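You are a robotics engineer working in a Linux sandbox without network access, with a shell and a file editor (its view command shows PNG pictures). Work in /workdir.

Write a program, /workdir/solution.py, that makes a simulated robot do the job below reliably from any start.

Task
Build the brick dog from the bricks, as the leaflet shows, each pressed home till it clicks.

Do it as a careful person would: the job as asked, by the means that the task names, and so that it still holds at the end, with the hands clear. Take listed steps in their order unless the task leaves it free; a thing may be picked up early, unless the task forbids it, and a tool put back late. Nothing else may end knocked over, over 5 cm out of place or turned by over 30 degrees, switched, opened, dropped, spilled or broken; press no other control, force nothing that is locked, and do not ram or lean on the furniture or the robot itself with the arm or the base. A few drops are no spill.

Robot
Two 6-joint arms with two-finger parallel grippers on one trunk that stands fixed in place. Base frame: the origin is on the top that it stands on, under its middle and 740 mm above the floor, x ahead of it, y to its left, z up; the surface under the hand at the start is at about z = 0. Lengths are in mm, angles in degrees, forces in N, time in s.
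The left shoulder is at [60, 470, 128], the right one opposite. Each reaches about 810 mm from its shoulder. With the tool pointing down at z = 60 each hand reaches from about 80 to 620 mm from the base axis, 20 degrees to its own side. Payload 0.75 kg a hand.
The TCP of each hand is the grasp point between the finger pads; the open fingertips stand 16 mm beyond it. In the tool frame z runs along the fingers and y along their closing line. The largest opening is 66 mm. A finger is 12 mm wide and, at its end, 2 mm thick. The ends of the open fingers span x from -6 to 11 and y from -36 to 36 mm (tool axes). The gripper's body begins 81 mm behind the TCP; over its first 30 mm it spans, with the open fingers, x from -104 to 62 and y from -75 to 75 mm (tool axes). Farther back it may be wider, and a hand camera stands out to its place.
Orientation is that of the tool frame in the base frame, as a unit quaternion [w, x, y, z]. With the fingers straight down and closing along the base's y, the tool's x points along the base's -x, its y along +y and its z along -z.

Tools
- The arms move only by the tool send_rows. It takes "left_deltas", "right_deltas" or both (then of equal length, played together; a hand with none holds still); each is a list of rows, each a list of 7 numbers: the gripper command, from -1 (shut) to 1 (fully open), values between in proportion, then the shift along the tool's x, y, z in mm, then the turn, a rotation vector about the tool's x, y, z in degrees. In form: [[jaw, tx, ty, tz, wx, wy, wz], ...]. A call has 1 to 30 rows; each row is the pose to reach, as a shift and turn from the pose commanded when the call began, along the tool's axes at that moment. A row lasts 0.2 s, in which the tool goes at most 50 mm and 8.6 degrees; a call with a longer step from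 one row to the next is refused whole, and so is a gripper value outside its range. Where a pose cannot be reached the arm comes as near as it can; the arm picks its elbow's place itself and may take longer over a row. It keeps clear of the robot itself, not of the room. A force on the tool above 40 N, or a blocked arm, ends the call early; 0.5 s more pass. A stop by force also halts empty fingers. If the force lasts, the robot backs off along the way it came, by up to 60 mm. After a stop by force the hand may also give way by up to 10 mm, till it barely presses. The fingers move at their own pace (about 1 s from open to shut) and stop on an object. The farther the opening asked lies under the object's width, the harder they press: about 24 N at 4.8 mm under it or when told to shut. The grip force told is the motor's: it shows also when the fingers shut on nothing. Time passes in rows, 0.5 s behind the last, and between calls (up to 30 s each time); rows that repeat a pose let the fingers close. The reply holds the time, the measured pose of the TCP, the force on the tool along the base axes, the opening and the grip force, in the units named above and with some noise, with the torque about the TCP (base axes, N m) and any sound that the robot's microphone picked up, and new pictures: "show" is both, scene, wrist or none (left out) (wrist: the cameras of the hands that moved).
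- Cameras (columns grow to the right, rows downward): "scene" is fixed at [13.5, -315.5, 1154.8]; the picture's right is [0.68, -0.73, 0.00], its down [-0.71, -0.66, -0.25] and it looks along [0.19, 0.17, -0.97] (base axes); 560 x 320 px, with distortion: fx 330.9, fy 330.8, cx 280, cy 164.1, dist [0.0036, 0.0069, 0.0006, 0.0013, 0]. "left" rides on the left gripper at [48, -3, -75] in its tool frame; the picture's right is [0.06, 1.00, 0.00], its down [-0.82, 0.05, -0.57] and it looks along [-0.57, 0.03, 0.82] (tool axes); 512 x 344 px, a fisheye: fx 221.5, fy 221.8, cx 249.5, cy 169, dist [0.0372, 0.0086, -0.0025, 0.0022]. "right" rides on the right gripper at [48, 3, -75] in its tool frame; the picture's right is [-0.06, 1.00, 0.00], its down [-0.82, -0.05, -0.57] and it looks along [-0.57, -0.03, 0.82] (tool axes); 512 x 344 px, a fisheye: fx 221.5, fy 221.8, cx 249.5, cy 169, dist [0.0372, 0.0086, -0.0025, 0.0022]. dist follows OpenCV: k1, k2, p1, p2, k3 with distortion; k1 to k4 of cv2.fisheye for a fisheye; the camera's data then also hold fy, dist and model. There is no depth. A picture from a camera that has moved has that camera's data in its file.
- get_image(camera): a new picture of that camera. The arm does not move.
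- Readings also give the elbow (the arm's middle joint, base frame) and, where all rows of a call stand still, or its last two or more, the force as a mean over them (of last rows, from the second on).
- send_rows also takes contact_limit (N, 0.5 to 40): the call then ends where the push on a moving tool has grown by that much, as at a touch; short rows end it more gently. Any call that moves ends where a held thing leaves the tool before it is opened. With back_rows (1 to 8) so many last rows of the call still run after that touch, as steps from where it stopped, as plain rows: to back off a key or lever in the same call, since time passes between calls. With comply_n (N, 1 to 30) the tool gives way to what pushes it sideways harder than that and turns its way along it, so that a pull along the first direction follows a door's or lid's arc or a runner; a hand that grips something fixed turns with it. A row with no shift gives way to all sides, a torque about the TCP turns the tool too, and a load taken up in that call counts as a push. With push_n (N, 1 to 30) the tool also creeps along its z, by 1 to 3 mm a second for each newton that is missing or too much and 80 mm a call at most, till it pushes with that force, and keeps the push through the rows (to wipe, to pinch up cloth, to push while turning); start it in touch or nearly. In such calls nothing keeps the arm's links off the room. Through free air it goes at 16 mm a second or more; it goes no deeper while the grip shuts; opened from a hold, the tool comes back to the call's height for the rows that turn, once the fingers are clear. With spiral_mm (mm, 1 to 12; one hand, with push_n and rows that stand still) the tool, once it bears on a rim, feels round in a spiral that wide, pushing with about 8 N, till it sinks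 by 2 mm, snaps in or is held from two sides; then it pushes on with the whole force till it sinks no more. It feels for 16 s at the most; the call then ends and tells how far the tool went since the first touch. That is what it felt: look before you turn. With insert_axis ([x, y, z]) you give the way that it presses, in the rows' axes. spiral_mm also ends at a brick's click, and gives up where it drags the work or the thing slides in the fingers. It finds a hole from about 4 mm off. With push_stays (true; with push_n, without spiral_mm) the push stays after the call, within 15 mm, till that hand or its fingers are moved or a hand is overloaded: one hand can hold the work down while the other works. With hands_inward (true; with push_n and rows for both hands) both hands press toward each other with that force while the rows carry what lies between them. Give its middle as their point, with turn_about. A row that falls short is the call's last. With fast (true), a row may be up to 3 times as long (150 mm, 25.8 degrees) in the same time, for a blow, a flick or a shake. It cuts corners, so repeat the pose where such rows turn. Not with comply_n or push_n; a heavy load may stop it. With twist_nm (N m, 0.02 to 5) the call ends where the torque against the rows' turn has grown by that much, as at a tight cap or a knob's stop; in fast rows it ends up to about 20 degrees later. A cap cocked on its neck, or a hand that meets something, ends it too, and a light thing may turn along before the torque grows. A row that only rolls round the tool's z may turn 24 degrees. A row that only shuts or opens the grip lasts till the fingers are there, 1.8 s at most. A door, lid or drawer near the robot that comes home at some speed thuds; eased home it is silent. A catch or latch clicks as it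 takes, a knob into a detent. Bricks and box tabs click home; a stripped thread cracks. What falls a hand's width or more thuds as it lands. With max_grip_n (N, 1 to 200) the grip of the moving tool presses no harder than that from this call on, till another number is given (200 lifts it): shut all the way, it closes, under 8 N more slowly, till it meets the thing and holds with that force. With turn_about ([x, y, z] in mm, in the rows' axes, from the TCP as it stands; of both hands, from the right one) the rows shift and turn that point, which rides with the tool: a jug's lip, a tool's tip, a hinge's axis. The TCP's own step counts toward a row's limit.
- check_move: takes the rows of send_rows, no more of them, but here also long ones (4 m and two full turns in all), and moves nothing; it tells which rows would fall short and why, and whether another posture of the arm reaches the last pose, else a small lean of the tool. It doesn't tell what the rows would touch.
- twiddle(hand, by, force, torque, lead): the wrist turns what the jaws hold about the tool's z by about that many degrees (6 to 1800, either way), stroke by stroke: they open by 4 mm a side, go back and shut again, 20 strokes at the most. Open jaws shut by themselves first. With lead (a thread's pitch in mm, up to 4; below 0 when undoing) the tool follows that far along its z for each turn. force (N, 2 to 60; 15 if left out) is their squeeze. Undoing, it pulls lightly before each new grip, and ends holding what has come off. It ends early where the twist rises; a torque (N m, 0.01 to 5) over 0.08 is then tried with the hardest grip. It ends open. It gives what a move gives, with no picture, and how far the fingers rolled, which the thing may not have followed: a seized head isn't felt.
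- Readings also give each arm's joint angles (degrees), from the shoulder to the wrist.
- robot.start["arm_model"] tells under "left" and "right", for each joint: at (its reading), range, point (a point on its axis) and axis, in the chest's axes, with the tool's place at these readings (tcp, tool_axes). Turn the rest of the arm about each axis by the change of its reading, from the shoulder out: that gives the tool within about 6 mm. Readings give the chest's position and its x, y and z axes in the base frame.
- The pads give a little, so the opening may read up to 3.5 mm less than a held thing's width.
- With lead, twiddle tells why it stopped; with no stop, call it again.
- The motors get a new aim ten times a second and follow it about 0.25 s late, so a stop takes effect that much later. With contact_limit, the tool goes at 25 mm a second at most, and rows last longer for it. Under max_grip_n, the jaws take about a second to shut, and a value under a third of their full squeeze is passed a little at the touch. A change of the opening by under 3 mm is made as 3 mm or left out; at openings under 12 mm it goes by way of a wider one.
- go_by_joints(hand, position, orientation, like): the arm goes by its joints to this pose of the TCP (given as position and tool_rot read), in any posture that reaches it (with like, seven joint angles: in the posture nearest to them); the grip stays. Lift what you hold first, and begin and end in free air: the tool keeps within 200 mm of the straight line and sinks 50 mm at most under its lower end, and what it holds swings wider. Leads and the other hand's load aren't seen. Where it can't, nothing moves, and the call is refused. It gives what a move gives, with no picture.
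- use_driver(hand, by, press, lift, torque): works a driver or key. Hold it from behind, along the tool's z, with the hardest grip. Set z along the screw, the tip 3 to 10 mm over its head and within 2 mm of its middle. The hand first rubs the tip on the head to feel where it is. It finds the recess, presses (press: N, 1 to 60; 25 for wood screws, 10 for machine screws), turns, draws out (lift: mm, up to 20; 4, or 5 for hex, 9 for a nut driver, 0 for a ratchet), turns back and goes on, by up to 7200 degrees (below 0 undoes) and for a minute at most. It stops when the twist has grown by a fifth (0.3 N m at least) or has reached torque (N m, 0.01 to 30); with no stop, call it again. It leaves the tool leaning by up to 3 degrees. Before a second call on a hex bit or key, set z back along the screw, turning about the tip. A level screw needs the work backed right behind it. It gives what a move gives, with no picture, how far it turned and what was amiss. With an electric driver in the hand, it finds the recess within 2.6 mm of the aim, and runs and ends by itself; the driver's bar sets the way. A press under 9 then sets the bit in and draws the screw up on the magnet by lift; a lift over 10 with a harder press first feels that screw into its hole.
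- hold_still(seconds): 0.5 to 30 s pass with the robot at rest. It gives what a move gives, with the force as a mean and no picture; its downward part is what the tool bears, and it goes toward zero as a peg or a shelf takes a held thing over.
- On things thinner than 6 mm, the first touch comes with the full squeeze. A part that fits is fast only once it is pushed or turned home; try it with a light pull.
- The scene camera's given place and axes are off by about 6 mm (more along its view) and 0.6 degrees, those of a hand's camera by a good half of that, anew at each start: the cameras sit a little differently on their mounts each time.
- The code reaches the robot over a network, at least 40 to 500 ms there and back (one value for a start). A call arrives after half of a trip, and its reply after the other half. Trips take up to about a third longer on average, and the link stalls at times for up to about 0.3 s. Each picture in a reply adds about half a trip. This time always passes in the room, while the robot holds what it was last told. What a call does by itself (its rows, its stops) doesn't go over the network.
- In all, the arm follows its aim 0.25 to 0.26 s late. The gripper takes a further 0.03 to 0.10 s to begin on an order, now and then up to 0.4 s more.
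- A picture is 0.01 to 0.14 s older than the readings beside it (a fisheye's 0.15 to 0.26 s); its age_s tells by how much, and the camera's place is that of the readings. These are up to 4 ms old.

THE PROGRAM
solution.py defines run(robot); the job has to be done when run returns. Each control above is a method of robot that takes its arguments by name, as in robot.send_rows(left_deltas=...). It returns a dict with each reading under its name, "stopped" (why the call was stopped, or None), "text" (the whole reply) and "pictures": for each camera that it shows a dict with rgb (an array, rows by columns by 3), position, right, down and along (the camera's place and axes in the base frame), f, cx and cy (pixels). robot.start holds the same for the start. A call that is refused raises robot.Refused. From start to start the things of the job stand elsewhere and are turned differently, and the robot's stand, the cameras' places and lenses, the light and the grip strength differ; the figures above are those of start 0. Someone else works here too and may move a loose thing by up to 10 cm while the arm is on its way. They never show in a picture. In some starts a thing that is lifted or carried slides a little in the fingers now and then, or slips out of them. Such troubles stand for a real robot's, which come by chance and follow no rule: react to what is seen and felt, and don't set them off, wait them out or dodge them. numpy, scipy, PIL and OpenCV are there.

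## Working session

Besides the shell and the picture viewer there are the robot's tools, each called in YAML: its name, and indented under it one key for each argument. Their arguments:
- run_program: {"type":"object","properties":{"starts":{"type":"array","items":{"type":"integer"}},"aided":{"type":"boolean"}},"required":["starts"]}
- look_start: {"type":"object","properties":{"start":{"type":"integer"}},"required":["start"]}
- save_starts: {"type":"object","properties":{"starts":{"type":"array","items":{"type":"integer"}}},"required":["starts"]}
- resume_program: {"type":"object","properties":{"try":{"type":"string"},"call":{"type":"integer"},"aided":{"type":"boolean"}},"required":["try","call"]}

Start 0 reads:
t: 0.0
left_position: [334.2, 110.9, 208.2]
left_tool_rot: [-0.004, 0.003, 1.0, 0.006]
left_wrist_force: [0.3, -0.2, -1.2]
left_torque: [0.04, 0.0, -0.02]
left_grip_width: 65.9
left_grasp_force: 0.1
left_joint angles: [52.6, 19.4, 0.0, 67.5, 0.0, 94.1, 52.2]
left_elbow: [154.1, 345.9, 391.0]
right_position: [298.8, -188.8, 299.1]
right_tool_rot: [-0.004, -0.003, 1.0, -0.004]
right_wrist_force: [0.2, 0.8, 0.3]
right_torque: [0.01, 0.0, -0.03]
right_grip_width: 65.9
right_grasp_force: 0.0
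right_joint angles: [49.6, 4.2, 0.0, 71.2, 0.1, 105.4, 49.3]
right_elbow: [113.0, -408.1, 423.0]
chest position: [-0.0, 0.1, 128.0]
chest axes: [[1.0, 0.0004, 0.0], [-0.0004, 1.0, 0.0], [0.0, 0.0, 1.0]]
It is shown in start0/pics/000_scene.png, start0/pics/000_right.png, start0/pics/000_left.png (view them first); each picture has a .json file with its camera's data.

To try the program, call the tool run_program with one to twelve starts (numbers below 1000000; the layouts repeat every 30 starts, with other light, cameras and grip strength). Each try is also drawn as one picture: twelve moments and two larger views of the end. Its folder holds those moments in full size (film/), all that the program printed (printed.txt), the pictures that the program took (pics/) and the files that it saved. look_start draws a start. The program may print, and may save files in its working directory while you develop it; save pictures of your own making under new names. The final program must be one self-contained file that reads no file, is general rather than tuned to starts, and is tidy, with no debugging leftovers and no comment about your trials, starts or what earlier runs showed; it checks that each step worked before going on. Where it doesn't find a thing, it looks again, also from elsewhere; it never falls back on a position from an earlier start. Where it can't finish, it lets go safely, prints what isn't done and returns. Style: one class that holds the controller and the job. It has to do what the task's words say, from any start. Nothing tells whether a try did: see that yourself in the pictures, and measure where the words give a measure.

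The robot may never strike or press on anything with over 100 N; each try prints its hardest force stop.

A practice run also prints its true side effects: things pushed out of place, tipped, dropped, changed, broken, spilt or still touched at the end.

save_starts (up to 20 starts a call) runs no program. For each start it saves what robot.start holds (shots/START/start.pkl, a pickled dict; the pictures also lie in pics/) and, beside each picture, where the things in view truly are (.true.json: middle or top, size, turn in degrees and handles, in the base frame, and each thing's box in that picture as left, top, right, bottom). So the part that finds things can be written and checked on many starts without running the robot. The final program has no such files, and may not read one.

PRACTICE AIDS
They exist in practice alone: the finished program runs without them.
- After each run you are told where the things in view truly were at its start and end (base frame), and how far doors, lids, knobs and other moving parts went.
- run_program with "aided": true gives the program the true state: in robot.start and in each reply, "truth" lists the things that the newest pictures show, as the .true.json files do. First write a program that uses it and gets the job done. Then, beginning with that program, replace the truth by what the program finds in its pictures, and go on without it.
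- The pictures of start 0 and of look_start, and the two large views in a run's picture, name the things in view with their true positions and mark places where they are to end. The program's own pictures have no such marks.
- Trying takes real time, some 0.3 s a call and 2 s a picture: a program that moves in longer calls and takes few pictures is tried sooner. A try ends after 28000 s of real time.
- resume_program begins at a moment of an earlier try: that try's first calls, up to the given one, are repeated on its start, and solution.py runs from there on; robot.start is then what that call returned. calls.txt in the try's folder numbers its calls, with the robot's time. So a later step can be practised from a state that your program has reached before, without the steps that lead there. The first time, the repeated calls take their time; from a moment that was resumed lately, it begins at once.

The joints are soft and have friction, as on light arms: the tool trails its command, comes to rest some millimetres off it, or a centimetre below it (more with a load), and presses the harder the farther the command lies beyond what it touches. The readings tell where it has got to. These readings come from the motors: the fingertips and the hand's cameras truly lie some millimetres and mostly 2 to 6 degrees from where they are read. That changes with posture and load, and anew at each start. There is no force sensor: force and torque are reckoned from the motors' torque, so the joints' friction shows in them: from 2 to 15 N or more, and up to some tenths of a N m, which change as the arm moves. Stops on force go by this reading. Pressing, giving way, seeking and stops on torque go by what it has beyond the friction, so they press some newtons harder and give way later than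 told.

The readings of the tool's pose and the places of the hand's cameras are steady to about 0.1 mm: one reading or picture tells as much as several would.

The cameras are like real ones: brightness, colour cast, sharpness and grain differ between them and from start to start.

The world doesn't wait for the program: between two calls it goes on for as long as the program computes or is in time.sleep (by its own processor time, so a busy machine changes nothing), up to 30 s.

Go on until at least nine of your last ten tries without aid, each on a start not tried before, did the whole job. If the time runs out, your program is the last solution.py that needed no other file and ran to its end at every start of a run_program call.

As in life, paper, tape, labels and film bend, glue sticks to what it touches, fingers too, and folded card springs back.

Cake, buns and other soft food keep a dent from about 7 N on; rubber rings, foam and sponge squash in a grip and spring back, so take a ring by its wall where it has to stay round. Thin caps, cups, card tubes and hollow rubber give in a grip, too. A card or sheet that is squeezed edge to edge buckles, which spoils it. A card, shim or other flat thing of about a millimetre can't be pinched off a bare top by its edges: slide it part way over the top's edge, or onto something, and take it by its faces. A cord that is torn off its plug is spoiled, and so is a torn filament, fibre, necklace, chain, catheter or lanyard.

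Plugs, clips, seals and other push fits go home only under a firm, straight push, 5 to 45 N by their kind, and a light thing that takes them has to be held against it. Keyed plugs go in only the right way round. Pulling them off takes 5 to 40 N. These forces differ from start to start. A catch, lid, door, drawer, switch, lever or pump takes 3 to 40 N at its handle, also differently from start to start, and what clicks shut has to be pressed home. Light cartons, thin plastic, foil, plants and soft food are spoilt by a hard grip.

```bash
cd /workdir; ls -laR . | head -50; cat start0/pics/*.json; nproc; free -g; python3 -c "import cv2, scipy, numpy; print(cv2.__version__, scipy.__version__, numpy.__version__)"
```

```text
.:
total 16
drwxr-xr-x  4 agent agent 4096 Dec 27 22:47 .
drwxr-xr-x 22 root  root  4096 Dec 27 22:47 ..
drwxr-xr-x  2 agent agent 4096 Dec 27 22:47 pics
drwxr-xr-x  3 agent agent 4096 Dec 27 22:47 start0

./pics:
total 8
drwxr-xr-x 2 agent agent 4096 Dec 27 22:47 .
drwxr-xr-x 4 agent agent 4096 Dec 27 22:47 ..

./start0:
total 12
drwxr-xr-x 3 agent agent 4096 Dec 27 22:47 .
drwxr-xr-x 4 agent agent 4096 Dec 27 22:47 ..
drwxr-xr-x 2 agent agent 4096 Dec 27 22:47 pics

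./start0/pics:
total 880
drwxr-xr-x 2 agent agent   4096 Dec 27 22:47 .
drwxr-xr-x 3 agent agent   4096 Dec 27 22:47 ..
-rw-r--r-- 1 agent agent    269 Jan  1  1970 000_left.json
-rw-r--r-- 1 agent agent 267593 Jan  1  1970 000_left.png
-rw-r--r-- 1 agent agent    274 Jan  1  1970 000_right.json
-rw-r--r-- 1 agent agent 280891 Jan  1  1970 000_right.png
-rw-r--r-- 1 agent agent    273 Jan  1  1970 000_scene.json
-rw-r--r-- 1 agent agent 324685 Jan  1  1970 000_scene.png
{"position": [287.3, 107.2, 283.2], "right": [-0.0532, 0.9985, 0.014], "down": [0.8216, 0.0357, 0.569], "along": [0.5677, 0.0418, -0.8222], "f": 221.5, "cx": 249.5, "cy": 169.0, "fy": 221.8, "dist": [0.0372, 0.0086, -0.0025, 0.0022], "model": "fisheye", "age_s": 0.192}{"position": [251.4, -185.0, 374.0], "right": [0.0544, 0.9985, -0.0089], "down": [0.8217, -0.0397, 0.5685], "along": [0.5672, -0.0382, -0.8227], "f": 221.5, "cx": 249.5, "cy": 169.0, "fy": 221.8, "dist": [0.0372, 0.0086, -0.0025, 0.0022], "model": "fisheye", "age_s": 0.239}{"position": [13.5, -315.5, 1154.8], "right": [0.6785, -0.7346, 0.0], "down": [-0.7109, -0.6565, -0.2524], "along": [0.1854, 0.1712, -0.9676], "f": 330.9, "cx": 280.0, "cy": 164.1, "fy": 330.8, "dist": [0.0036, 0.0069, 0.0006, 0.0013, 0], "model": "radial", "age_s": 0.018}2
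               total        used        free      shared  buff/cache   available
Mem:               3           0           3           0           0           3
Swap:              0           0           0
4.12.0 1.16.1 2.3.5
```

View /workdir/start0/pics/000_scene.png

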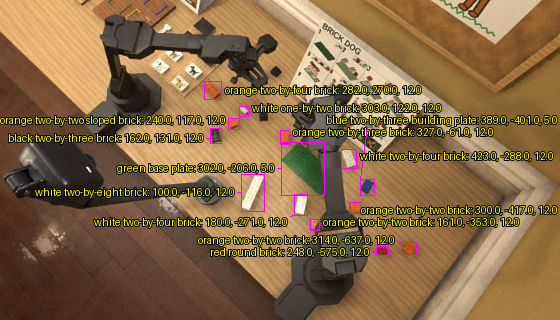

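View /workdir/start0/pics/000_right.png

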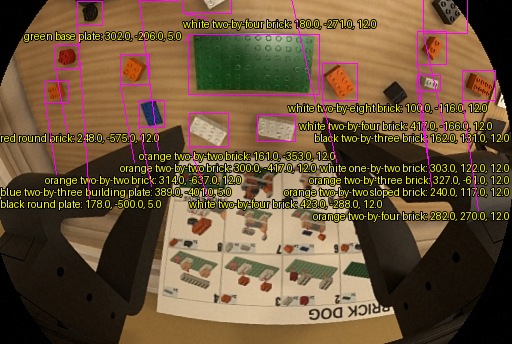

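View /workdir/start0/pics/000_left.png

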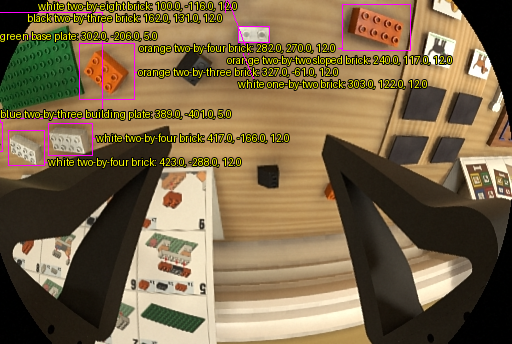

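save_starts:
  starts: [0,1,2,3,4,5,6,7,8,9,10,11,12,13,14,15,16,17,18,19]

```text
shots/0: start.pkl, pics/000_scene.true.json, pics/000_right.true.json, pics/000_left.true.json
shots/1: start.pkl, pics/000_scene.true.json, pics/000_right.true.json, pics/000_left.true.json
shots/2: start.pkl, pics/000_scene.true.json, pics/000_right.true.json, pics/000_left.true.json
shots/3: start.pkl, pics/000_scene.true.json, pics/000_right.true.json, pics/000_left.true.json
shots/4: start.pkl, pics/000_scene.true.json, pics/000_right.true.json, pics/000_left.true.json
shots/5: start.pkl, pics/000_scene.true.json, pics/000_right.true.json, pics/000_left.true.json
shots/6: start.pkl, pics/000_scene.true.json, pics/000_right.true.json, pics/000_left.true.json
shots/7: start.pkl, pics/000_scene.true.json, pics/000_right.true.json, pics/000_left.true.json
shots/8: start.pkl, pics/000_scene.true.json, pics/000_right.true.json, pics/000_left.true.json
shots/9: start.pkl, pics/000_scene.true.json, pics/000_right.true.json, pics/000_left.true.json
shots/10: start.pkl, pics/000_scene.true.json, pics/000_right.true.json, pics/000_left.true.json
shots/11: start.pkl, pics/000_scene.true.json, pics/000_right.true.json, pics/000_left.true.json
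shots/12: start.pkl, pics/000_scene.true.json, pics/000_right.true.json, pics/000_left.true.json
shots/13: start.pkl, pics/000_scene.true.json, pics/000_right.true.json, pics/000_left.true.json
shots/14: start.pkl, pics/000_scene.true.json, pics/000_right.true.json, pics/000_left.true.json
shots/15: start.pkl, pics/000_scene.true.json, pics/000_right.true.json, pics/000_left.true.json
shots/16: start.pkl, pics/000_scene.true.json, pics/000_right.true.json, pics/000_left.true.json
shots/17: start.pkl, pics/000_scene.true.json, pics/000_right.true.json, pics/000_left.true.json
shots/18: start.pkl, pics/000_scene.true.json, pics/000_right.true.json, pics/000_left.true.json
shots/19: start.pkl, pics/000_scene.true.json, pics/000_right.true.json, pics/000_left.true.json
```

look_start:
  start: 1

```text
t: 0.0
left_position: [334.4, 111.4, 208.4]
left_tool_rot: [-0.004, 0.003, 1.0, 0.006]
left_wrist_force: [0.4, 0.3, -0.5]
left_torque: [-0.03, -0.04, 0.02]
left_grip_width: 66.0
left_grasp_force: 0.1
left_joint angles: [52.6, 19.2, 0.0, 67.7, 0.0, 94.0, 52.2]
left_elbow: [154.0, 347.3, 392.1]
right_position: [330.4, -122.4, 208.4]
right_tool_rot: [-0.005, -0.003, 1.0, -0.006]
right_wrist_force: [0.0, -0.5, 0.3]
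right_torque: [-0.05, 0.04, 0.01]
right_grip_width: 66.0
right_grasp_force: 0.2
right_joint angles: [52.1, 16.9, 0.0, 71.2, 0.0, 92.9, 51.8]
right_elbow: [148.1, -356.1, 398.0]
chest position: [0.0, -0.1, 127.9]
chest axes: [[1.0, 0.0, 0.0], [0.0, 1.0, 0.0], [0.0, 0.0, 1.0]]
pictures: runs/002_start1/pics/000_scene.png, runs/002_start1/pics/000_right.png, runs/002_start1/pics/000_left.png
```

save_starts:
  starts: [20,21,22,23,24,25,26,27,28,29]

```text
shots/20: start.pkl, pics/000_scene.true.json, pics/000_right.true.json, pics/000_left.true.json
shots/21: start.pkl, pics/000_scene.true.json, pics/000_right.true.json, pics/000_left.true.json
shots/22: start.pkl, pics/000_scene.true.json, pics/000_right.true.json, pics/000_left.true.json
shots/23: start.pkl, pics/000_scene.true.json, pics/000_right.true.json, pics/000_left.true.json
shots/24: start.pkl, pics/000_scene.true.json, pics/000_right.true.json, pics/000_left.true.json
shots/25: start.pkl, pics/000_scene.true.json, pics/000_right.true.json, pics/000_left.true.json
shots/26: start.pkl, pics/000_scene.true.json, pics/000_right.true.json, pics/000_left.true.json
shots/27: start.pkl, pics/000_scene.true.json, pics/000_right.true.json, pics/000_left.true.json
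shots/28: start.pkl, pics/000_scene.true.json, pics/000_right.true.json, pics/000_left.true.json
shots/29: start.pkl, pics/000_scene.true.json, pics/000_right.true.json, pics/000_left.true.json
```

```bash
cd /workdir; ls shots/0 shots/0/pics; python3 -c "
import pickle,json
s=pickle.load(open('shots/0/start.pkl','rb'))
for k,v in s.items():
    if k=='pictures':
        for c,p in v.items(): print(c,{a:(b if a!='rgb' else b.shape) for a,b in p.items()})
    else: print(k,repr(v))
"; cat shots/0/pics/000_scene.true.json
```

```text
shots/0:
pics
start.pkl

shots/0/pics:
000_left.json
000_left.png
000_left.true.json
000_right.json
000_right.png
000_right.true.json
000_scene.json
000_scene.png
000_scene.true.json
stopped None
text 't: 0.0\nleft_position: [334.2, 110.9, 208.2]\nleft_tool_rot: [-0.004, 0.003, 1.0, 0.006]\nleft_wrist_force: [0.3, -0.2, -1.2]\nleft_torque: [0.04, 0.0, -0.02]\nleft_grip_width: 65.9\nleft_grasp_force: 0.1\nleft_joint angles: [52.6, 19.4, 0.0, 67.5, 0.0, 94.1, 52.2]\nleft_elbow: [154.1, 345.9, 391.0]\nright_position: [298.8, -188.8, 299.1]\nright_tool_rot: [-0.004, -0.003, 1.0, -0.004]\nright_wrist_force: [0.2, 0.8, 0.3]\nright_torque: [0.01, 0.0, -0.03]\nright_grip_width: 65.9\nright_grasp_force: 0.0\nright_joint angles: [49.6, 4.2, 0.0, 71.2, 0.1, 105.4, 49.3]\nright_elbow: [113.0, -408.1, 423.0]\nchest position: [-0.0, 0.1, 128.0]\nchest axes: [[1.0, 0.0004, 0.0], [-0.0004, 1.0, 0.0], [0.0, 0.0, 1.0]]'
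t 0.0
left_position [334.2, 110.9, 208.2]
left_tool_rot [-0.004, 0.003, 1.0, 0.006]
left_wrist_force [0.3, -0.2, -1.2]
left_torque [0.04, 0.0, -0.02]
left_grip_width 65.9
left_grasp_force 0.1
left_joint angles [52.6, 19.4, 0.0, 67.5, 0.0, 94.1, 52.2]
left_elbow [154.1, 345.9, 391.0]
right_position [298.8, -188.8, 299.1]
right_tool_rot [-0.004, -0.003, 1.0, -0.004]
right_wrist_force [0.2, 0.8, 0.3]
right_torque [0.01, 0.0, -0.03]
right_grip_width 65.9
right_grasp_force 0.0
right_joint angles [49.6, 4.2, 0.0, 71.2, 0.1, 105.4, 49.3]
right_elbow [113.0, -408.1, 423.0]
chest position [-0.0, 0.1, 128.0]
chest axes [[1.0, 0.0004, 0.0], [-0.0004, 1.0, 0.0], [0.0, 0.0, 1.0]]
scene {'position': array([  13.5, -315.5, 1154.8]), 'right': array([ 0.6785, -0.7346,  0.    ]), 'down': array([-0.7109, -0.6565, -0.2524]), 'along': array([ 0.1854,  0.1712, -0.9676]), 'f': 330.9, 'cx': 280.0, 'cy': 164.1, 'fy': 330.8, 'dist': array([0.0036, 0.0069, 0.0006, 0.0013, 0.    ]), 'model': 'radial', 'age_s': 0.018, 'rgb': (320, 560, 3)}
right {'position': array([ 251.4, -185. ,  374. ]), 'right': array([ 0.0544,  0.9985, -0.0089]), 'down': array([ 0.8217, -0.0397,  0.5685]), 'along': array([ 0.5672, -0.0382, -0.8227]), 'f': 221.5, 'cx': 249.5, 'cy': 169.0, 'fy': 221.8, 'dist': array([ 0.0372,  0.0086, -0.0025,  0.0022]), 'model': 'fisheye', 'age_s': 0.239, 'rgb': (344, 512, 3)}
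left {'position': array([287.3, 107.2, 283.2]), 'right': array([-0.0532,  0.9985,  0.014 ]), 'down': array([0.8216, 0.0357, 0.569 ]), 'along': array([ 0.5677,  0.0418, -0.8222]), 'f': 221.5, 'cx': 249.5, 'cy': 169.0, 'fy': 221.8, 'dist': array([ 0.0372,  0.0086, -0.0025,  0.0022]), 'model': 'fisheye', 'age_s': 0.192, 'rgb': (344, 512, 3)}
arm_model {'left': {'at': [52.63, 19.35, 0.0, 67.46, 0.02, 94.1, 52.23], 'range': [[-175.0, 175.0], [-104.0, 70.0], [0.0, 0.0], [2.0, 178.0], [-175.0, 175.0], [-105.0, 126.0], [-175.0, 175.0]], 'point': [[60.0, 470.0, -48.0], [60.0, 470.0, 0.0], [60.0, 470.0, 0.0], [154.4, 346.4, 263.4], [275.7, 187.7, 274.5], [336.3, 108.3, 280.0], [335.2, 109.6, 175.3]], 'axis': [[0.0, 0.0, -1.0], [0.7947, 0.607, 0.0], [0.0, 0.0, 0.0], [0.7947, 0.607, 0.0], [-0.6061, 0.7935, -0.0556], [0.7947, 0.607, -0.0003], [0.0099, -0.0126, 0.9999]], 'slides': [False, False, False, False, False, False, False], 'tcp': [334.4, 110.8, 80.3], 'tool_axes': [[-0.9999, 0.006, 0.0092], [0.0061, 0.9999, 0.0125], [-0.0091, 0.0126, -0.9999]]}, 'right': {'at': [49.62, 4.18, 0.0, 71.16, 0.08, 105.45, 49.27], 'range': [[-175.0, 175.0], [-104.0, 70.0], [0.0, 0.0], [2.0, 178.0], [-175.0, 175.0], [-105.0, 126.0], [-175.0, 175.0]], 'point': [[60.0, -470.0, -48.0], [60.0, -470.0, 0.0], [60.0, -470.0, 0.0], [112.6, -408.1, 294.9], [238.0, -260.7, 345.5], [300.7, -187.0, 370.8], [299.6, -188.0, 266.1]], 'axis': [[0.0, 0.0, 1.0], [-0.7618, 0.6478, 0.0], [0.0, 0.0, 0.0], [-0.7618, 0.6478, 0.0], [0.6267, 0.737, 0.253], [-0.762, 0.6475, 0.0014], [-0.01, -0.0096, -0.9999]], 'slides': [False, False, False, False, False, False, False], 'tcp': [298.7, -188.9, 171.1], 'tool_axes': [[-0.9999, -0.0057, 0.0092], [-0.0058, 0.9999, -0.0096], [-0.0092, -0.0096, -0.9999]]}}
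{"time_s": 0.0, "things": [{"name": "green base plate", "centre": [302.0, -206.0, 5.0], "size": [192.0, 96.0, 11.0], "yaw": 89.0, "tilt": 0, "foot_top_z": [0.0, 11.0], "box": [281, 142, 324, 195]}, {"name": "white two-by-four brick", "centre": [417.0, -166.0, 12.0], "size": [64.0, 32.0, 23.0], "yaw": 79.0, "tilt": 0, "foot_top_z": [0.0, 23.0]}, {"name": "white two-by-four brick", "centre": [180.0, -271.0, 12.0], "size": [64.0, 32.0, 23.0], "yaw": 28.0, "tilt": 0, "foot_top_z": [0.0, 23.0], "box": [294, 194, 307, 215]}, {"name": "red round brick", "centre": [248.0, -575.0, 12.0], "size": [32.0, 32.0, 23.0], "yaw": -33.0, "tilt": 0, "foot_top_z": [0.0, 23.0], "box": [376, 246, 388, 255]}, {"name": "orange two-by-two brick", "centre": [161.0, -353.0, 12.0], "size": [32.0, 32.0, 23.0], "yaw": -154.0, "tilt": 0, "foot_top_z": [0.0, 23.0], "box": [310, 219, 319, 230]}, {"name": "orange two-by-two brick", "centre": [300.0, -417.0, 12.0], "size": [32.0, 32.0, 23.0], "yaw": 51.0, "tilt": 0, "foot_top_z": [0.0, 23.0], "box": [349, 202, 361, 213]}, {"name": "white two-by-eight brick", "centre": [100.0, -116.0, 12.0], "size": [128.0, 32.0, 23.0], "yaw": 19.0, "tilt": 0, "foot_top_z": [0.0, 23.0], "box": [241, 174, 264, 211]}, {"name": "orange two-by-two brick", "centre": [314.0, -637.0, 12.0], "size": [32.0, 32.0, 23.0], "yaw": -177.0, "tilt": 0, "foot_top_z": [0.0, 23.0], "box": [401, 241, 416, 255]}, {"name": "black two-by-three brick", "centre": [162.0, 131.0, 12.0], "size": [48.0, 32.0, 23.0], "yaw": 53.0, "tilt": 0, "foot_top_z": [0.0, 23.0], "box": [210, 128, 221, 143]}, {"name": "orange two-by-three brick", "centre": [327.0, -61.0, 12.0], "size": [48.0, 32.0, 23.0], "yaw": 41.0, "tilt": 0, "foot_top_z": [0.0, 23.0], "box": [280, 130, 289, 144]}, {"name": "orange two-by-two sloped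 brick", "centre": [240.0, 117.0, 12.0], "size": [32.0, 32.0, 23.0], "yaw": 65.0, "tilt": 0, "foot_top_z": [0.0, 23.0], "box": [228, 118, 239, 129]}, {"name": "blue two-by-three building plate", "centre": [389.0, -401.0, 5.0], "size": [48.0, 32.0, 11.0], "yaw": -170.0, "tilt": 0, "foot_top_z": [0.0, 11.0], "box": [360, 179, 374, 195]}, {"name": "white one-by-two brick", "centre": [303.0, 122.0, 12.0], "size": [32.0, 16.0, 23.0], "yaw": -92.0, "tilt": 0, "foot_top_z": [0.0, 23.0], "box": [239, 106, 248, 116]}, {"name": "white two-by-four brick", "centre": [423.0, -288.0, 12.0], "size": [64.0, 32.0, 23.0], "yaw": -121.0, "tilt": 0, "foot_top_z": [0.0, 23.0], "box": [341, 149, 356, 168]}, {"name": "orange two-by-four brick", "centre": [282.0, 270.0, 12.0], "size": [64.0, 32.0, 23.0], "yaw": 83.0, "tilt": 0, "foot_top_z": [0.0, 23.0], "box": [204, 81, 221, 99]}, {"name": "black round plate", "centre": [178.0, -500.0, 5.0], "size": [32.0, 32.0, 11.0], "yaw": 95.0, "tilt": 0, "foot_top_z": [0.0, 11.0]}]}
```

```bash
cd /workdir; mkdir -p tmp; cat > tools.py <<'E'
import cv2, numpy as np
def montage(paths, out, cols=3, scale=1.0, labels=None):
    ims=[cv2.imread(p) if isinstance(p,str) else p for p in paths]
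    ims=[cv2.resize(i,None,fx=scale,fy=scale,interpolation=cv2.INTER_CUBIC) for i in ims]
    h=max(i.shape[0] for i in ims); w=max(i.shape[1] for i in ims)
    rows=(len(ims)+cols-1)//cols
    M=np.zeros((rows*h,cols*w,3),np.uint8)
    for k,i in enumerate(ims):
        M[k//cols*h:k//cols*h+i.shape[0],k%cols*w:k%cols*w+i.shape[1]]=i
        if labels: cv2.putText(M,str(labels[k]),(k%cols*w+4,k//cols*h+16),0,0.55,(0,255,255),2)
    cv2.imwrite(out,M)
E
python3 -c "
from tools import *
montage([f'shots/{i}/pics/000_scene.png' for i in range(12)],'tmp/a.png',3,1,list(range(12)))
montage([f'shots/{i}/pics/000_right.png' for i in range(12)],'tmp/b.png',3,1,list(range(12)))
import json
for i in range(30):
    T={}
    for c in ['scene','left','right']:
        for t in json.load(open(f'shots/{i}/pics/000_{c}.true.json'))['things']:
            T[(t['name'],tuple(t['centre']))]=t
    if i<4:
      print(i)
      for k in sorted(T): print('   ',k,T[k]['size'],T[k]['yaw'],T[k]['tilt'])
"
```

```text
0
    ('black round plate', (178.0, -500.0, 5.0)) [32.0, 32.0, 11.0] 95.0 0
    ('black two-by-three brick', (162.0, 131.0, 12.0)) [48.0, 32.0, 23.0] 53.0 0
    ('blue two-by-three building plate', (389.0, -401.0, 5.0)) [48.0, 32.0, 11.0] -170.0 0
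    ('green base plate', (302.0, -206.0, 5.0)) [192.0, 96.0, 11.0] 89.0 0
    ('orange two-by-four brick', (282.0, 270.0, 12.0)) [64.0, 32.0, 23.0] 83.0 0
    ('orange two-by-three brick', (327.0, -61.0, 12.0)) [48.0, 32.0, 23.0] 41.0 0
    ('orange two-by-two brick', (161.0, -353.0, 12.0)) [32.0, 32.0, 23.0] -154.0 0
    ('orange two-by-two brick', (300.0, -417.0, 12.0)) [32.0, 32.0, 23.0] 51.0 0
    ('orange two-by-two brick', (314.0, -637.0, 12.0)) [32.0, 32.0, 23.0] -177.0 0
    ('orange two-by-two sloped brick', (240.0, 117.0, 12.0)) [32.0, 32.0, 23.0] 65.0 0
    ('red round brick', (248.0, -575.0, 12.0)) [32.0, 32.0, 23.0] -33.0 0
    ('white one-by-two brick', (303.0, 122.0, 12.0)) [32.0, 16.0, 23.0] -92.0 0
    ('white two-by-eight brick', (100.0, -116.0, 12.0)) [128.0, 32.0, 23.0] 19.0 0
    ('white two-by-four brick', (180.0, -271.0, 12.0)) [64.0, 32.0, 23.0] 28.0 0
    ('white two-by-four brick', (417.0, -166.0, 12.0)) [64.0, 32.0, 23.0] 79.0 0
    ('white two-by-four brick', (423.0, -288.0, 12.0)) [64.0, 32.0, 23.0] -121.0 0
1
    ('black round plate', (419.0, -414.0, 5.0)) [32.0, 32.0, 11.0] -66.0 0
    ('black two-by-three brick', (443.0, -87.0, 12.0)) [48.0, 32.0, 23.0] -13.0 0
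    ('blue two-by-three building plate', (99.0, -268.0, 5.0)) [48.0, 32.0, 11.0] 138.0 0
    ('green base plate', (322.0, -6.0, 5.0)) [192.0, 96.0, 11.0] -93.0 0
    ('orange two-by-four brick', (193.0, 300.0, 12.0)) [64.0, 32.0, 23.0] -77.0 0
    ('orange two-by-three brick', (331.0, 231.0, 12.0)) [48.0, 32.0, 23.0] 55.0 0
    ('orange two-by-two brick', (115.0, -186.0, 12.0)) [32.0, 32.0, 23.0] 105.0 0
    ('orange two-by-two brick', (181.0, -171.0, 12.0)) [32.0, 32.0, 23.0] 37.0 0
    ('orange two-by-two brick', (258.0, -372.0, 12.0)) [32.0, 32.0, 23.0] -96.0 0
    ('orange two-by-two sloped brick', (242.0, 160.0, 12.0)) [32.0, 32.0, 23.0] -127.0 0
    ('red round brick', (326.0, -209.0, 12.0)) [32.0, 32.0, 23.0] -128.0 0
    ('white one-by-two brick', (364.0, 306.0, 12.0)) [32.0, 16.0, 23.0] 171.0 0
    ('white two-by-eight brick', (492.0, 328.0, 12.0)) [128.0, 32.0, 23.0] -110.0 0
    ('white two-by-four brick', (179.0, -53.0, 12.0)) [64.0, 32.0, 23.0] -53.0 0
    ('white two-by-four brick', (230.0, -469.0, 12.0)) [64.0, 32.0, 23.0] 177.0 0
    ('white two-by-four brick', (424.0, -215.0, 12.0)) [64.0, 32.0, 23.0] 106.0 0
2
    ('black round plate', (210.0, -345.0, 5.0)) [32.0, 32.0, 11.0] -60.0 0
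    ('black two-by-three brick', (208.0, 370.0, 12.0)) [48.0, 32.0, 23.0] -42.0 0
    ('blue two-by-three building plate', (547.0, -436.0, 5.0)) [48.0, 32.0, 11.0] -83.0 0
    ('green base plate', (243.0, 126.0, 5.0)) [192.0, 96.0, 11.0] 97.0 0
    ('orange two-by-four brick', (456.0, 23.0, 12.0)) [64.0, 32.0, 23.0] -11.0 0
    ('orange two-by-three brick', (343.0, -203.0, 12.0)) [48.0, 32.0, 23.0] -144.0 0
    ('orange two-by-two brick', (139.0, -218.0, 12.0)) [32.0, 32.0, 23.0] 119.0 0
    ('orange two-by-two brick', (272.0, -192.0, 12.0)) [32.0, 32.0, 23.0] -58.0 0
    ('orange two-by-two brick', (355.0, -403.0, 12.0)) [32.0, 32.0, 23.0] -140.0 0
    ('orange two-by-two sloped brick', (335.0, 286.0, 12.0)) [32.0, 32.0, 23.0] -35.0 0
    ('red round brick', (63.0, -276.0, 12.0)) [32.0, 32.0, 23.0] -39.0 0
    ('white one-by-two brick', (356.0, 217.0, 12.0)) [32.0, 16.0, 23.0] -42.0 0
    ('white two-by-eight brick', (438.0, 118.0, 12.0)) [128.0, 32.0, 23.0] -151.0 0
    ('white two-by-four brick', (156.0, -15.0, 12.0)) [64.0, 32.0, 23.0] 177.0 0
    ('white two-by-four brick', (305.0, -319.0, 12.0)) [64.0, 32.0, 23.0] -86.0 0
    ('white two-by-four brick', (374.0, -49.0, 12.0)) [64.0, 32.0, 23.0] -31.0 0
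3
    ('black round plate', (402.0, -274.0, 5.0)) [32.0, 32.0, 11.0] 58.0 0
    ('black two-by-three brick', (365.0, -209.0, 12.0)) [48.0, 32.0, 23.0] 116.0 0
    ('blue two-by-three building plate', (-12.0, -338.0, 5.0)) [48.0, 32.0, 11.0] 75.0 0
    ('green base plate', (68.0, -169.0, 5.0)) [192.0, 96.0, 11.0] -170.0 0
    ('orange two-by-four brick', (413.0, 173.0, 12.0)) [64.0, 32.0, 23.0] 22.0 0
    ('orange two-by-three brick', (160.0, 40.0, 12.0)) [48.0, 32.0, 23.0] -62.0 0
    ('orange two-by-two brick', (224.0, -526.0, 12.0)) [32.0, 32.0, 23.0] -27.0 0
    ('orange two-by-two brick', (298.0, -222.0, 12.0)) [32.0, 32.0, 23.0] 82.0 0
    ('orange two-by-two brick', (377.0, -569.0, 12.0)) [32.0, 32.0, 23.0] -113.0 0
    ('orange two-by-two sloped brick', (329.0, 49.0, 12.0)) [32.0, 32.0, 23.0] -111.0 0
    ('red round brick', (257.0, -355.0, 12.0)) [32.0, 32.0, 23.0] -100.0 0
    ('white one-by-two brick', (329.0, -149.0, 12.0)) [32.0, 16.0, 23.0] -148.0 0
    ('white two-by-eight brick', (402.0, -55.0, 12.0)) [128.0, 32.0, 23.0] 11.0 0
    ('white two-by-four brick', (279.0, -610.0, 12.0)) [64.0, 32.0, 23.0] -31.0 0
    ('white two-by-four brick', (319.0, -462.0, 12.0)) [64.0, 32.0, 23.0] -21.0 0
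    ('white two-by-four brick', (378.0, -384.0, 12.0)) [64.0, 32.0, 23.0] 175.0 0
```

View /workdir/tmp/a.png

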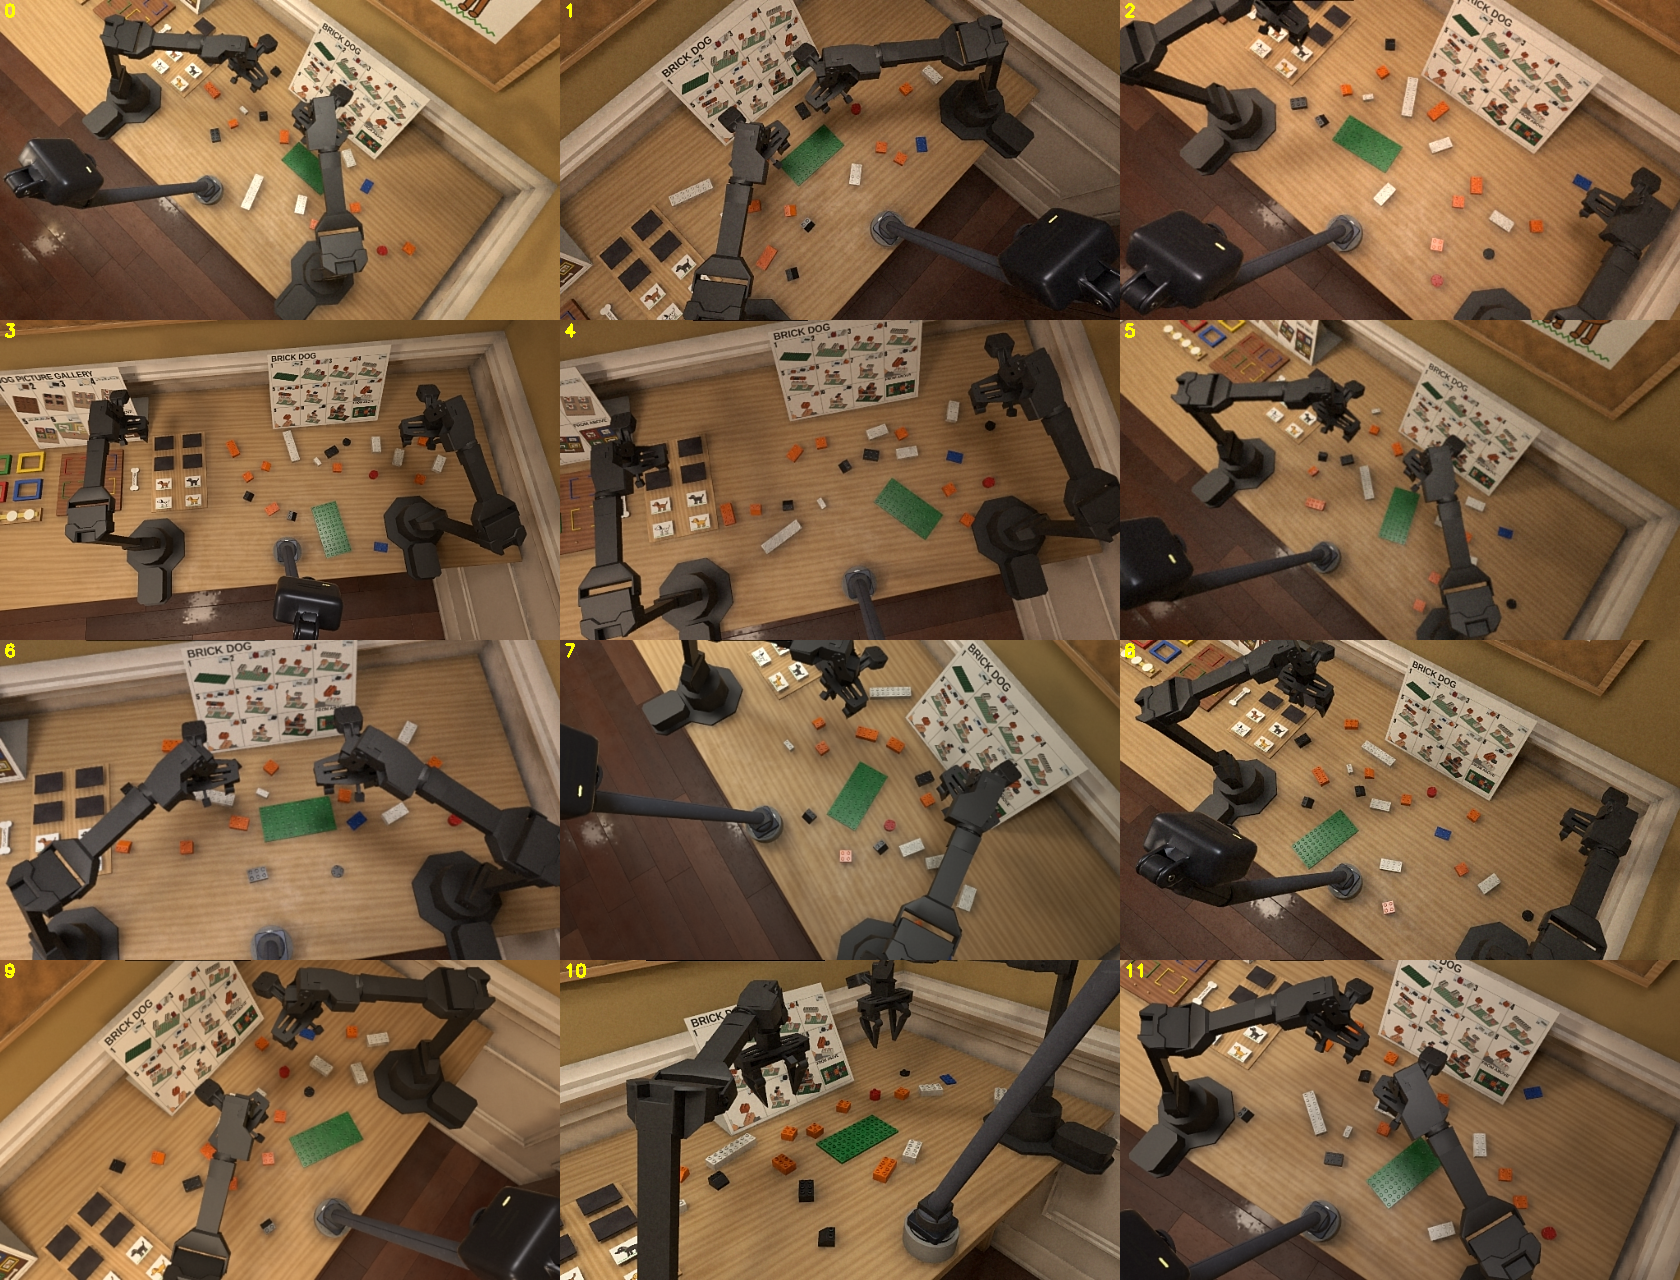

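View /workdir/tmp/b.png

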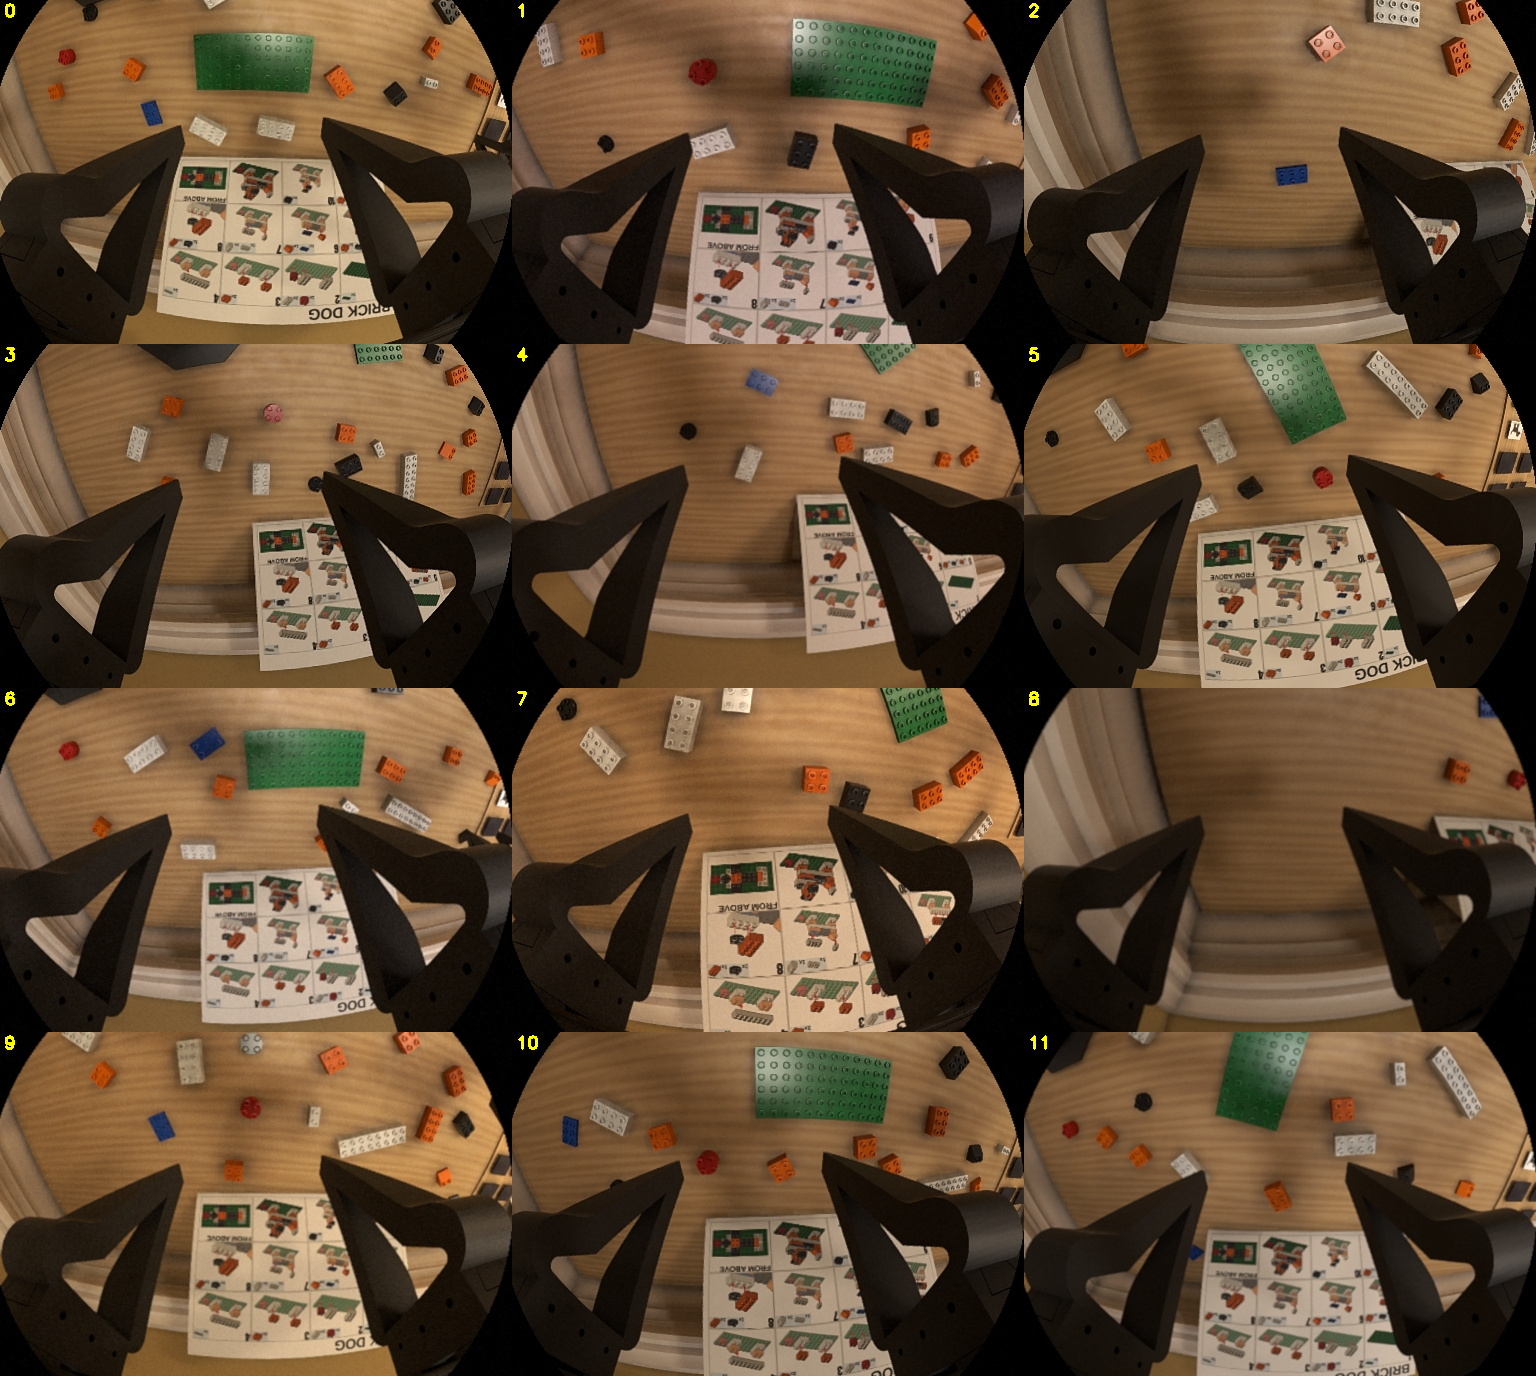

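```bash
cd /workdir; python3 -c "
import json,collections,numpy as np,pickle
A=collections.defaultdict(list)
for i in range(30):
    T={}
    for c in ['scene','left','right']:
        for t in json.load(open(f'shots/{i}/pics/000_{c}.true.json'))['things']:
            T[(t['name'],tuple(t['centre']))]=t
    s=pickle.load(open(f'shots/{i}/start.pkl','rb'))
    bp=[t for t in T.values() if 'base plate' in t['name']][0]
    print(i,len(T),bp['centre'],bp['yaw'],'L',s['left_position'],'R',s['right_position'],'cam',s['pictures']['scene']['position'],s['pictures']['scene']['f'],s['pictures']['scene']['rgb'].shape, s['arm_model']['left']['point'][1],s['chest position'])
    for t in T.values(): A[t['name']].append(t)
for n,l in A.items():
    c=np.array([t['centre'] for t in l]); print(n,len(l),l[0]['size'],c.min(0),c.max(0),set(t['tilt'] for t in l), set(k for t in l for k in t))
"
```

```text
0 16 [302.0, -206.0, 5.0] 89.0 L [334.2, 110.9, 208.2] R [298.8, -188.8, 299.1] cam [  13.5 -315.5 1154.8] 330.9 (320, 560, 3) [60.0, 470.0, 0.0] [-0.0, 0.1, 128.0]
1 16 [322.0, -6.0, 5.0] -93.0 L [334.4, 111.4, 208.4] R [330.4, -122.4, 208.4] cam [  47.1  157.  1078.5] 361.2 (320, 560, 3) [60.0, 470.0, 0.0] [0.0, -0.1, 127.9]
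2 16 [243.0, 126.0, 5.0] 97.0 L [274.4, 367.1, 298.9] R [395.2, -470.3, 203.2] cam [  15.4 -186.1 1131.1] 395.4 (320, 560, 3) [60.0, 470.0, 0.0] [0.1, -0.2, 127.9]
3 16 [68.0, -169.0, 5.0] -170.0 L [395.0, 471.0, 203.0] R [254.2, -393.4, 325.4] cam [ -80.4   27.7 1199.9] 328.8 (320, 560, 3) [60.0, 470.0, 0.0] [-0.1, 0.0, 128.0]
4 16 [186.0, -194.0, 5.0] 41.0 L [394.9, 471.1, 203.1] R [345.0, -375.0, 327.8] cam [  44.4   40.4 1182.8] 390.2 (320, 560, 3) [60.0, 470.0, 0.0] [-0.1, -0.0, 128.1]
5 16 [271.0, -93.0, 5.0] 22.0 L [307.8, 172.2, 233.4] R [323.3, -141.8, 267.7] cam [  38.7 -279.8 1071.6] 315.2 (320, 560, 3) [60.0, 470.0, 0.0] [-0.1, -0.1, 127.9]
6 16 [311.0, -112.0, 5.0] -88.0 L [340.5, 88.6, 206.9] R [283.6, -211.1, 283.2] cam [  -5.9  -32.7 1098.7] 433.7 (320, 560, 3) [60.0, 470.0, 0.0] [0.2, 0.2, 127.8]
7 16 [271.0, -68.0, 5.0] 26.0 L [335.0, 108.9, 208.3] R [403.0, -270.7, 209.7] cam [  57.9 -316.1 1084.8] 380.2 (320, 560, 3) [60.0, 470.0, 0.0] [0.3, -0.2, 128.0]
8 16 [74.0, 140.0, 5.0] 165.0 L [295.7, 296.5, 301.3] R [395.5, -469.7, 203.2] cam [ -93.8 -249.8 1083.2] 360.3 (320, 560, 3) [60.0, 470.0, 0.0] [-0.1, 0.1, 127.9]
9 16 [145.0, -168.0, 5.0] -116.0 L [287.9, 9.8, 207.3] R [330.7, -254.8, 275.7] cam [  62.6  150.3 1101.5] 398.0 (320, 560, 3) [60.0, 470.0, 0.0] [-0.1, -0.1, 128.2]
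10 16 [321.0, -122.0, 5.0] -91.0 L [341.1, 83.7, 206.8] R [351.3, -225.6, 230.6] cam [-284.7  480.6  647.9] 433.7 (320, 560, 3) [60.0, 470.0, 0.0] [0.0, 0.1, 128.0]
11 16 [224.0, -113.0, 5.0] -19.0 L [328.4, 127.8, 260.7] R [275.5, -85.0, 257.0] cam [  19.9 -219.5 1078.3] 413.0 (320, 560, 3) [60.0, 470.0, 0.0] [-0.1, -0.1, 128.1]
12 16 [153.0, -120.0, 5.0] -11.0 L [343.2, 79.6, 207.8] R [336.1, -247.3, 210.2] cam [-247.9   32.8 1408. ] 433.7 (320, 560, 3) [60.0, 470.0, 0.0] [0.0, 0.1, 128.1]
13 16 [392.0, -146.0, 5.0] -71.0 L [351.1, 29.4, 207.6] R [289.0, -203.3, 314.9] cam [  79.2 -315.5 1074.2] 354.3 (320, 560, 3) [60.0, 470.0, 0.0] [-0.0, 0.0, 128.0]
14 16 [153.0, 16.0, 5.0] 92.0 L [308.1, 172.5, 242.8] R [344.9, -71.5, 207.2] cam [-130.7 -260.1 1419.8] 433.7 (320, 560, 3) [60.0, 470.0, 0.0] [-0.0, -0.1, 128.1]
15 16 [238.0, -52.0, 5.0] 131.0 L [367.4, 196.4, 209.1] R [342.0, -85.0, 208.0] cam [ -25.    14.3 1061.3] 432.7 (320, 560, 3) [60.0, 470.0, 0.0] [0.1, -0.1, 128.2]
16 16 [243.0, -102.0, 5.0] 134.0 L [373.6, 184.7, 208.3] R [383.3, -162.7, 209.3] cam [-5.000e-01 -2.252e+02  1.091e+03] 408.4 (320, 560, 3) [60.0, 470.0, 0.0] [0.0, -0.1, 128.1]
17 16 [296.0, -186.0, 5.0] -94.0 L [341.4, 85.7, 207.0] R [329.4, -256.5, 229.7] cam [-56.1 336.3 904.6] 349.2 (320, 560, 3) [60.0, 470.0, 0.0] [-0.2, 0.1, 128.0]
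18 16 [410.0, 34.0, 5.0] 138.0 L [279.1, 217.5, 295.1] R [286.2, -40.7, 230.8] cam [  68.    -5.9 1123.2] 433.7 (320, 560, 3) [60.0, 470.0, 0.0] [0.0, -0.1, 128.2]
19 16 [159.0, -145.0, 5.0] -10.0 L [281.2, 62.4, 266.4] R [359.6, -210.7, 209.4] cam [  49.5 -116.1 1100.1] 351.8 (320, 560, 3) [60.0, 470.0, 0.0] [0.1, -0.2, 128.0]
20 16 [335.0, -229.0, 5.0] -87.0 L [346.2, 63.5, 206.2] R [306.6, -174.9, 277.8] cam [  52.5 -436.2 1100.4] 364.2 (320, 560, 3) [60.0, 470.0, 0.0] [-0.0, -0.1, 127.9]
21 16 [149.0, -83.0, 5.0] 99.0 L [304.5, 179.6, 282.1] R [344.4, -74.8, 208.0] cam [ -18.6  166.1 1130.6] 312.2 (320, 560, 3) [60.0, 470.0, 0.0] [-0.1, -0.1, 128.0]
22 16 [406.0, 15.0, 5.0] -177.0 L [330.4, 122.9, 208.4] R [336.4, -108.3, 208.1] cam [ -56.8   -9.6 1079.8] 308.3 (320, 560, 3) [60.0, 470.0, 0.0] [-0.0, -0.2, 128.1]
23 16 [320.0, -101.0, 5.0] -89.0 L [381.4, 167.5, 207.6] R [330.0, -122.5, 207.4] cam [  67.6 -123.8 1147. ] 433.7 (320, 560, 3) [60.0, 470.0, 0.0] [0.1, -0.1, 128.1]
24 16 [221.0, -82.0, 5.0] -172.0 L [342.9, 81.3, 207.9] R [358.2, -213.7, 231.5] cam [  22.7  116.  1088.8] 433.7 (320, 560, 3) [60.0, 470.0, 0.0] [0.2, -0.2, 128.1]
25 16 [259.0, 8.0, 5.0] -92.0 L [371.4, 189.2, 207.5] R [264.9, -113.2, 208.2] cam [  54.9 -398.1  903.4] 357.6 (320, 560, 3) [60.0, 470.0, 0.0] [-0.1, 0.0, 128.0]
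26 16 [394.0, -81.0, 5.0] 61.0 L [318.4, 152.4, 244.8] R [268.4, -104.6, 266.1] cam [ 112.2 -287.9 1048.8] 378.1 (320, 560, 3) [60.0, 470.0, 0.0] [-0.0, -0.1, 127.9]
27 16 [338.0, -159.0, 5.0] -90.0 L [276.6, 82.4, 271.7] R [297.7, -190.1, 262.5] cam [-117.    -5.3 1087.9] 390.1 (320, 560, 3) [60.0, 470.0, 0.0] [0.1, -0.0, 127.9]
28 16 [334.0, -134.0, 5.0] 90.0 L [342.3, 84.1, 207.9] R [366.1, -199.3, 209.1] cam [  36.4 -490.9 1081.6] 283.7 (320, 560, 3) [60.0, 470.0, 0.0] [0.1, -0.1, 128.0]
29 16 [301.0, -123.0, 5.0] -88.0 L [373.5, 185.7, 207.9] R [265.2, -114.1, 268.5] cam [-216.6  491.2  802.6] 427.3 (320, 560, 3) [60.0, 470.0, 0.0] [0.0, 0.0, 128.1]
green base plate 30 [192.0, 96.0, 11.0] [  68. -229.    5.] [410. 140.   5.] {0} {'name', 'centre', 'yaw', 'box', 'foot_top_z', 'size', 'tilt'}
white two-by-four brick 90 [64.0, 32.0, 23.0] [  82. -621.   12.] [507. 189.  12.] {0} {'name', 'centre', 'yaw', 'box', 'foot_top_z', 'size', 'tilt'}
red round brick 30 [32.0, 32.0, 23.0] [  48. -575.   12.] [437. 137.  12.] {0} {'name', 'centre', 'yaw', 'box', 'foot_top_z', 'size', 'tilt'}
orange two-by-two brick 91 [32.0, 32.0, 23.0] [  13. -637.   12.] [509. 117.  12.] {0} {'name', 'centre', 'yaw', 'box', 'foot_top_z', 'size', 'tilt'}
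white two-by-eight brick 30 [128.0, 32.0, 23.0] [  68. -358.   12.] [542. 328.  12.] {0} {'name', 'centre', 'yaw', 'box', 'foot_top_z', 'size', 'tilt'}
black two-by-three brick 30 [48.0, 32.0, 23.0] [  96. -209.   12.] [528. 432.  12.] {0} {'name', 'centre', 'yaw', 'box', 'foot_top_z', 'size', 'tilt'}
orange two-by-three brick 30 [48.0, 32.0, 23.0] [ 151. -280.   12.] [466. 421.  12.] {0} {'name', 'centre', 'yaw', 'box', 'foot_top_z', 'size', 'tilt'}
orange two-by-two sloped brick 30 [32.0, 32.0, 23.0] [ 60. -61.  12.] [559. 345.  12.] {0} {'name', 'centre', 'yaw', 'box', 'foot_top_z', 'size', 'tilt'}
blue two-by-three building plate 30 [48.0, 32.0, 11.0] [ -12. -559.    5.] [610. -93.   5.] {0} {'name', 'centre', 'yaw', 'box', 'foot_top_z', 'size', 'tilt'}
white one-by-two brick 30 [32.0, 16.0, 23.0] [  46. -156.   12.] [536. 320.  12.] {0} {'name', 'centre', 'yaw', 'box', 'foot_top_z', 'size', 'tilt'}
orange two-by-four brick 30 [64.0, 32.0, 23.0] [  53. -191.   12.] [568. 389.  12.] {0} {'name', 'centre', 'yaw', 'box', 'foot_top_z', 'size', 'tilt'}
black round plate 29 [32.0, 32.0, 11.0] [ 116. -673.    5.] [ 471. -111.    5.] {0} {'name', 'centre', 'yaw', 'box', 'foot_top_z', 'size', 'tilt'}
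```

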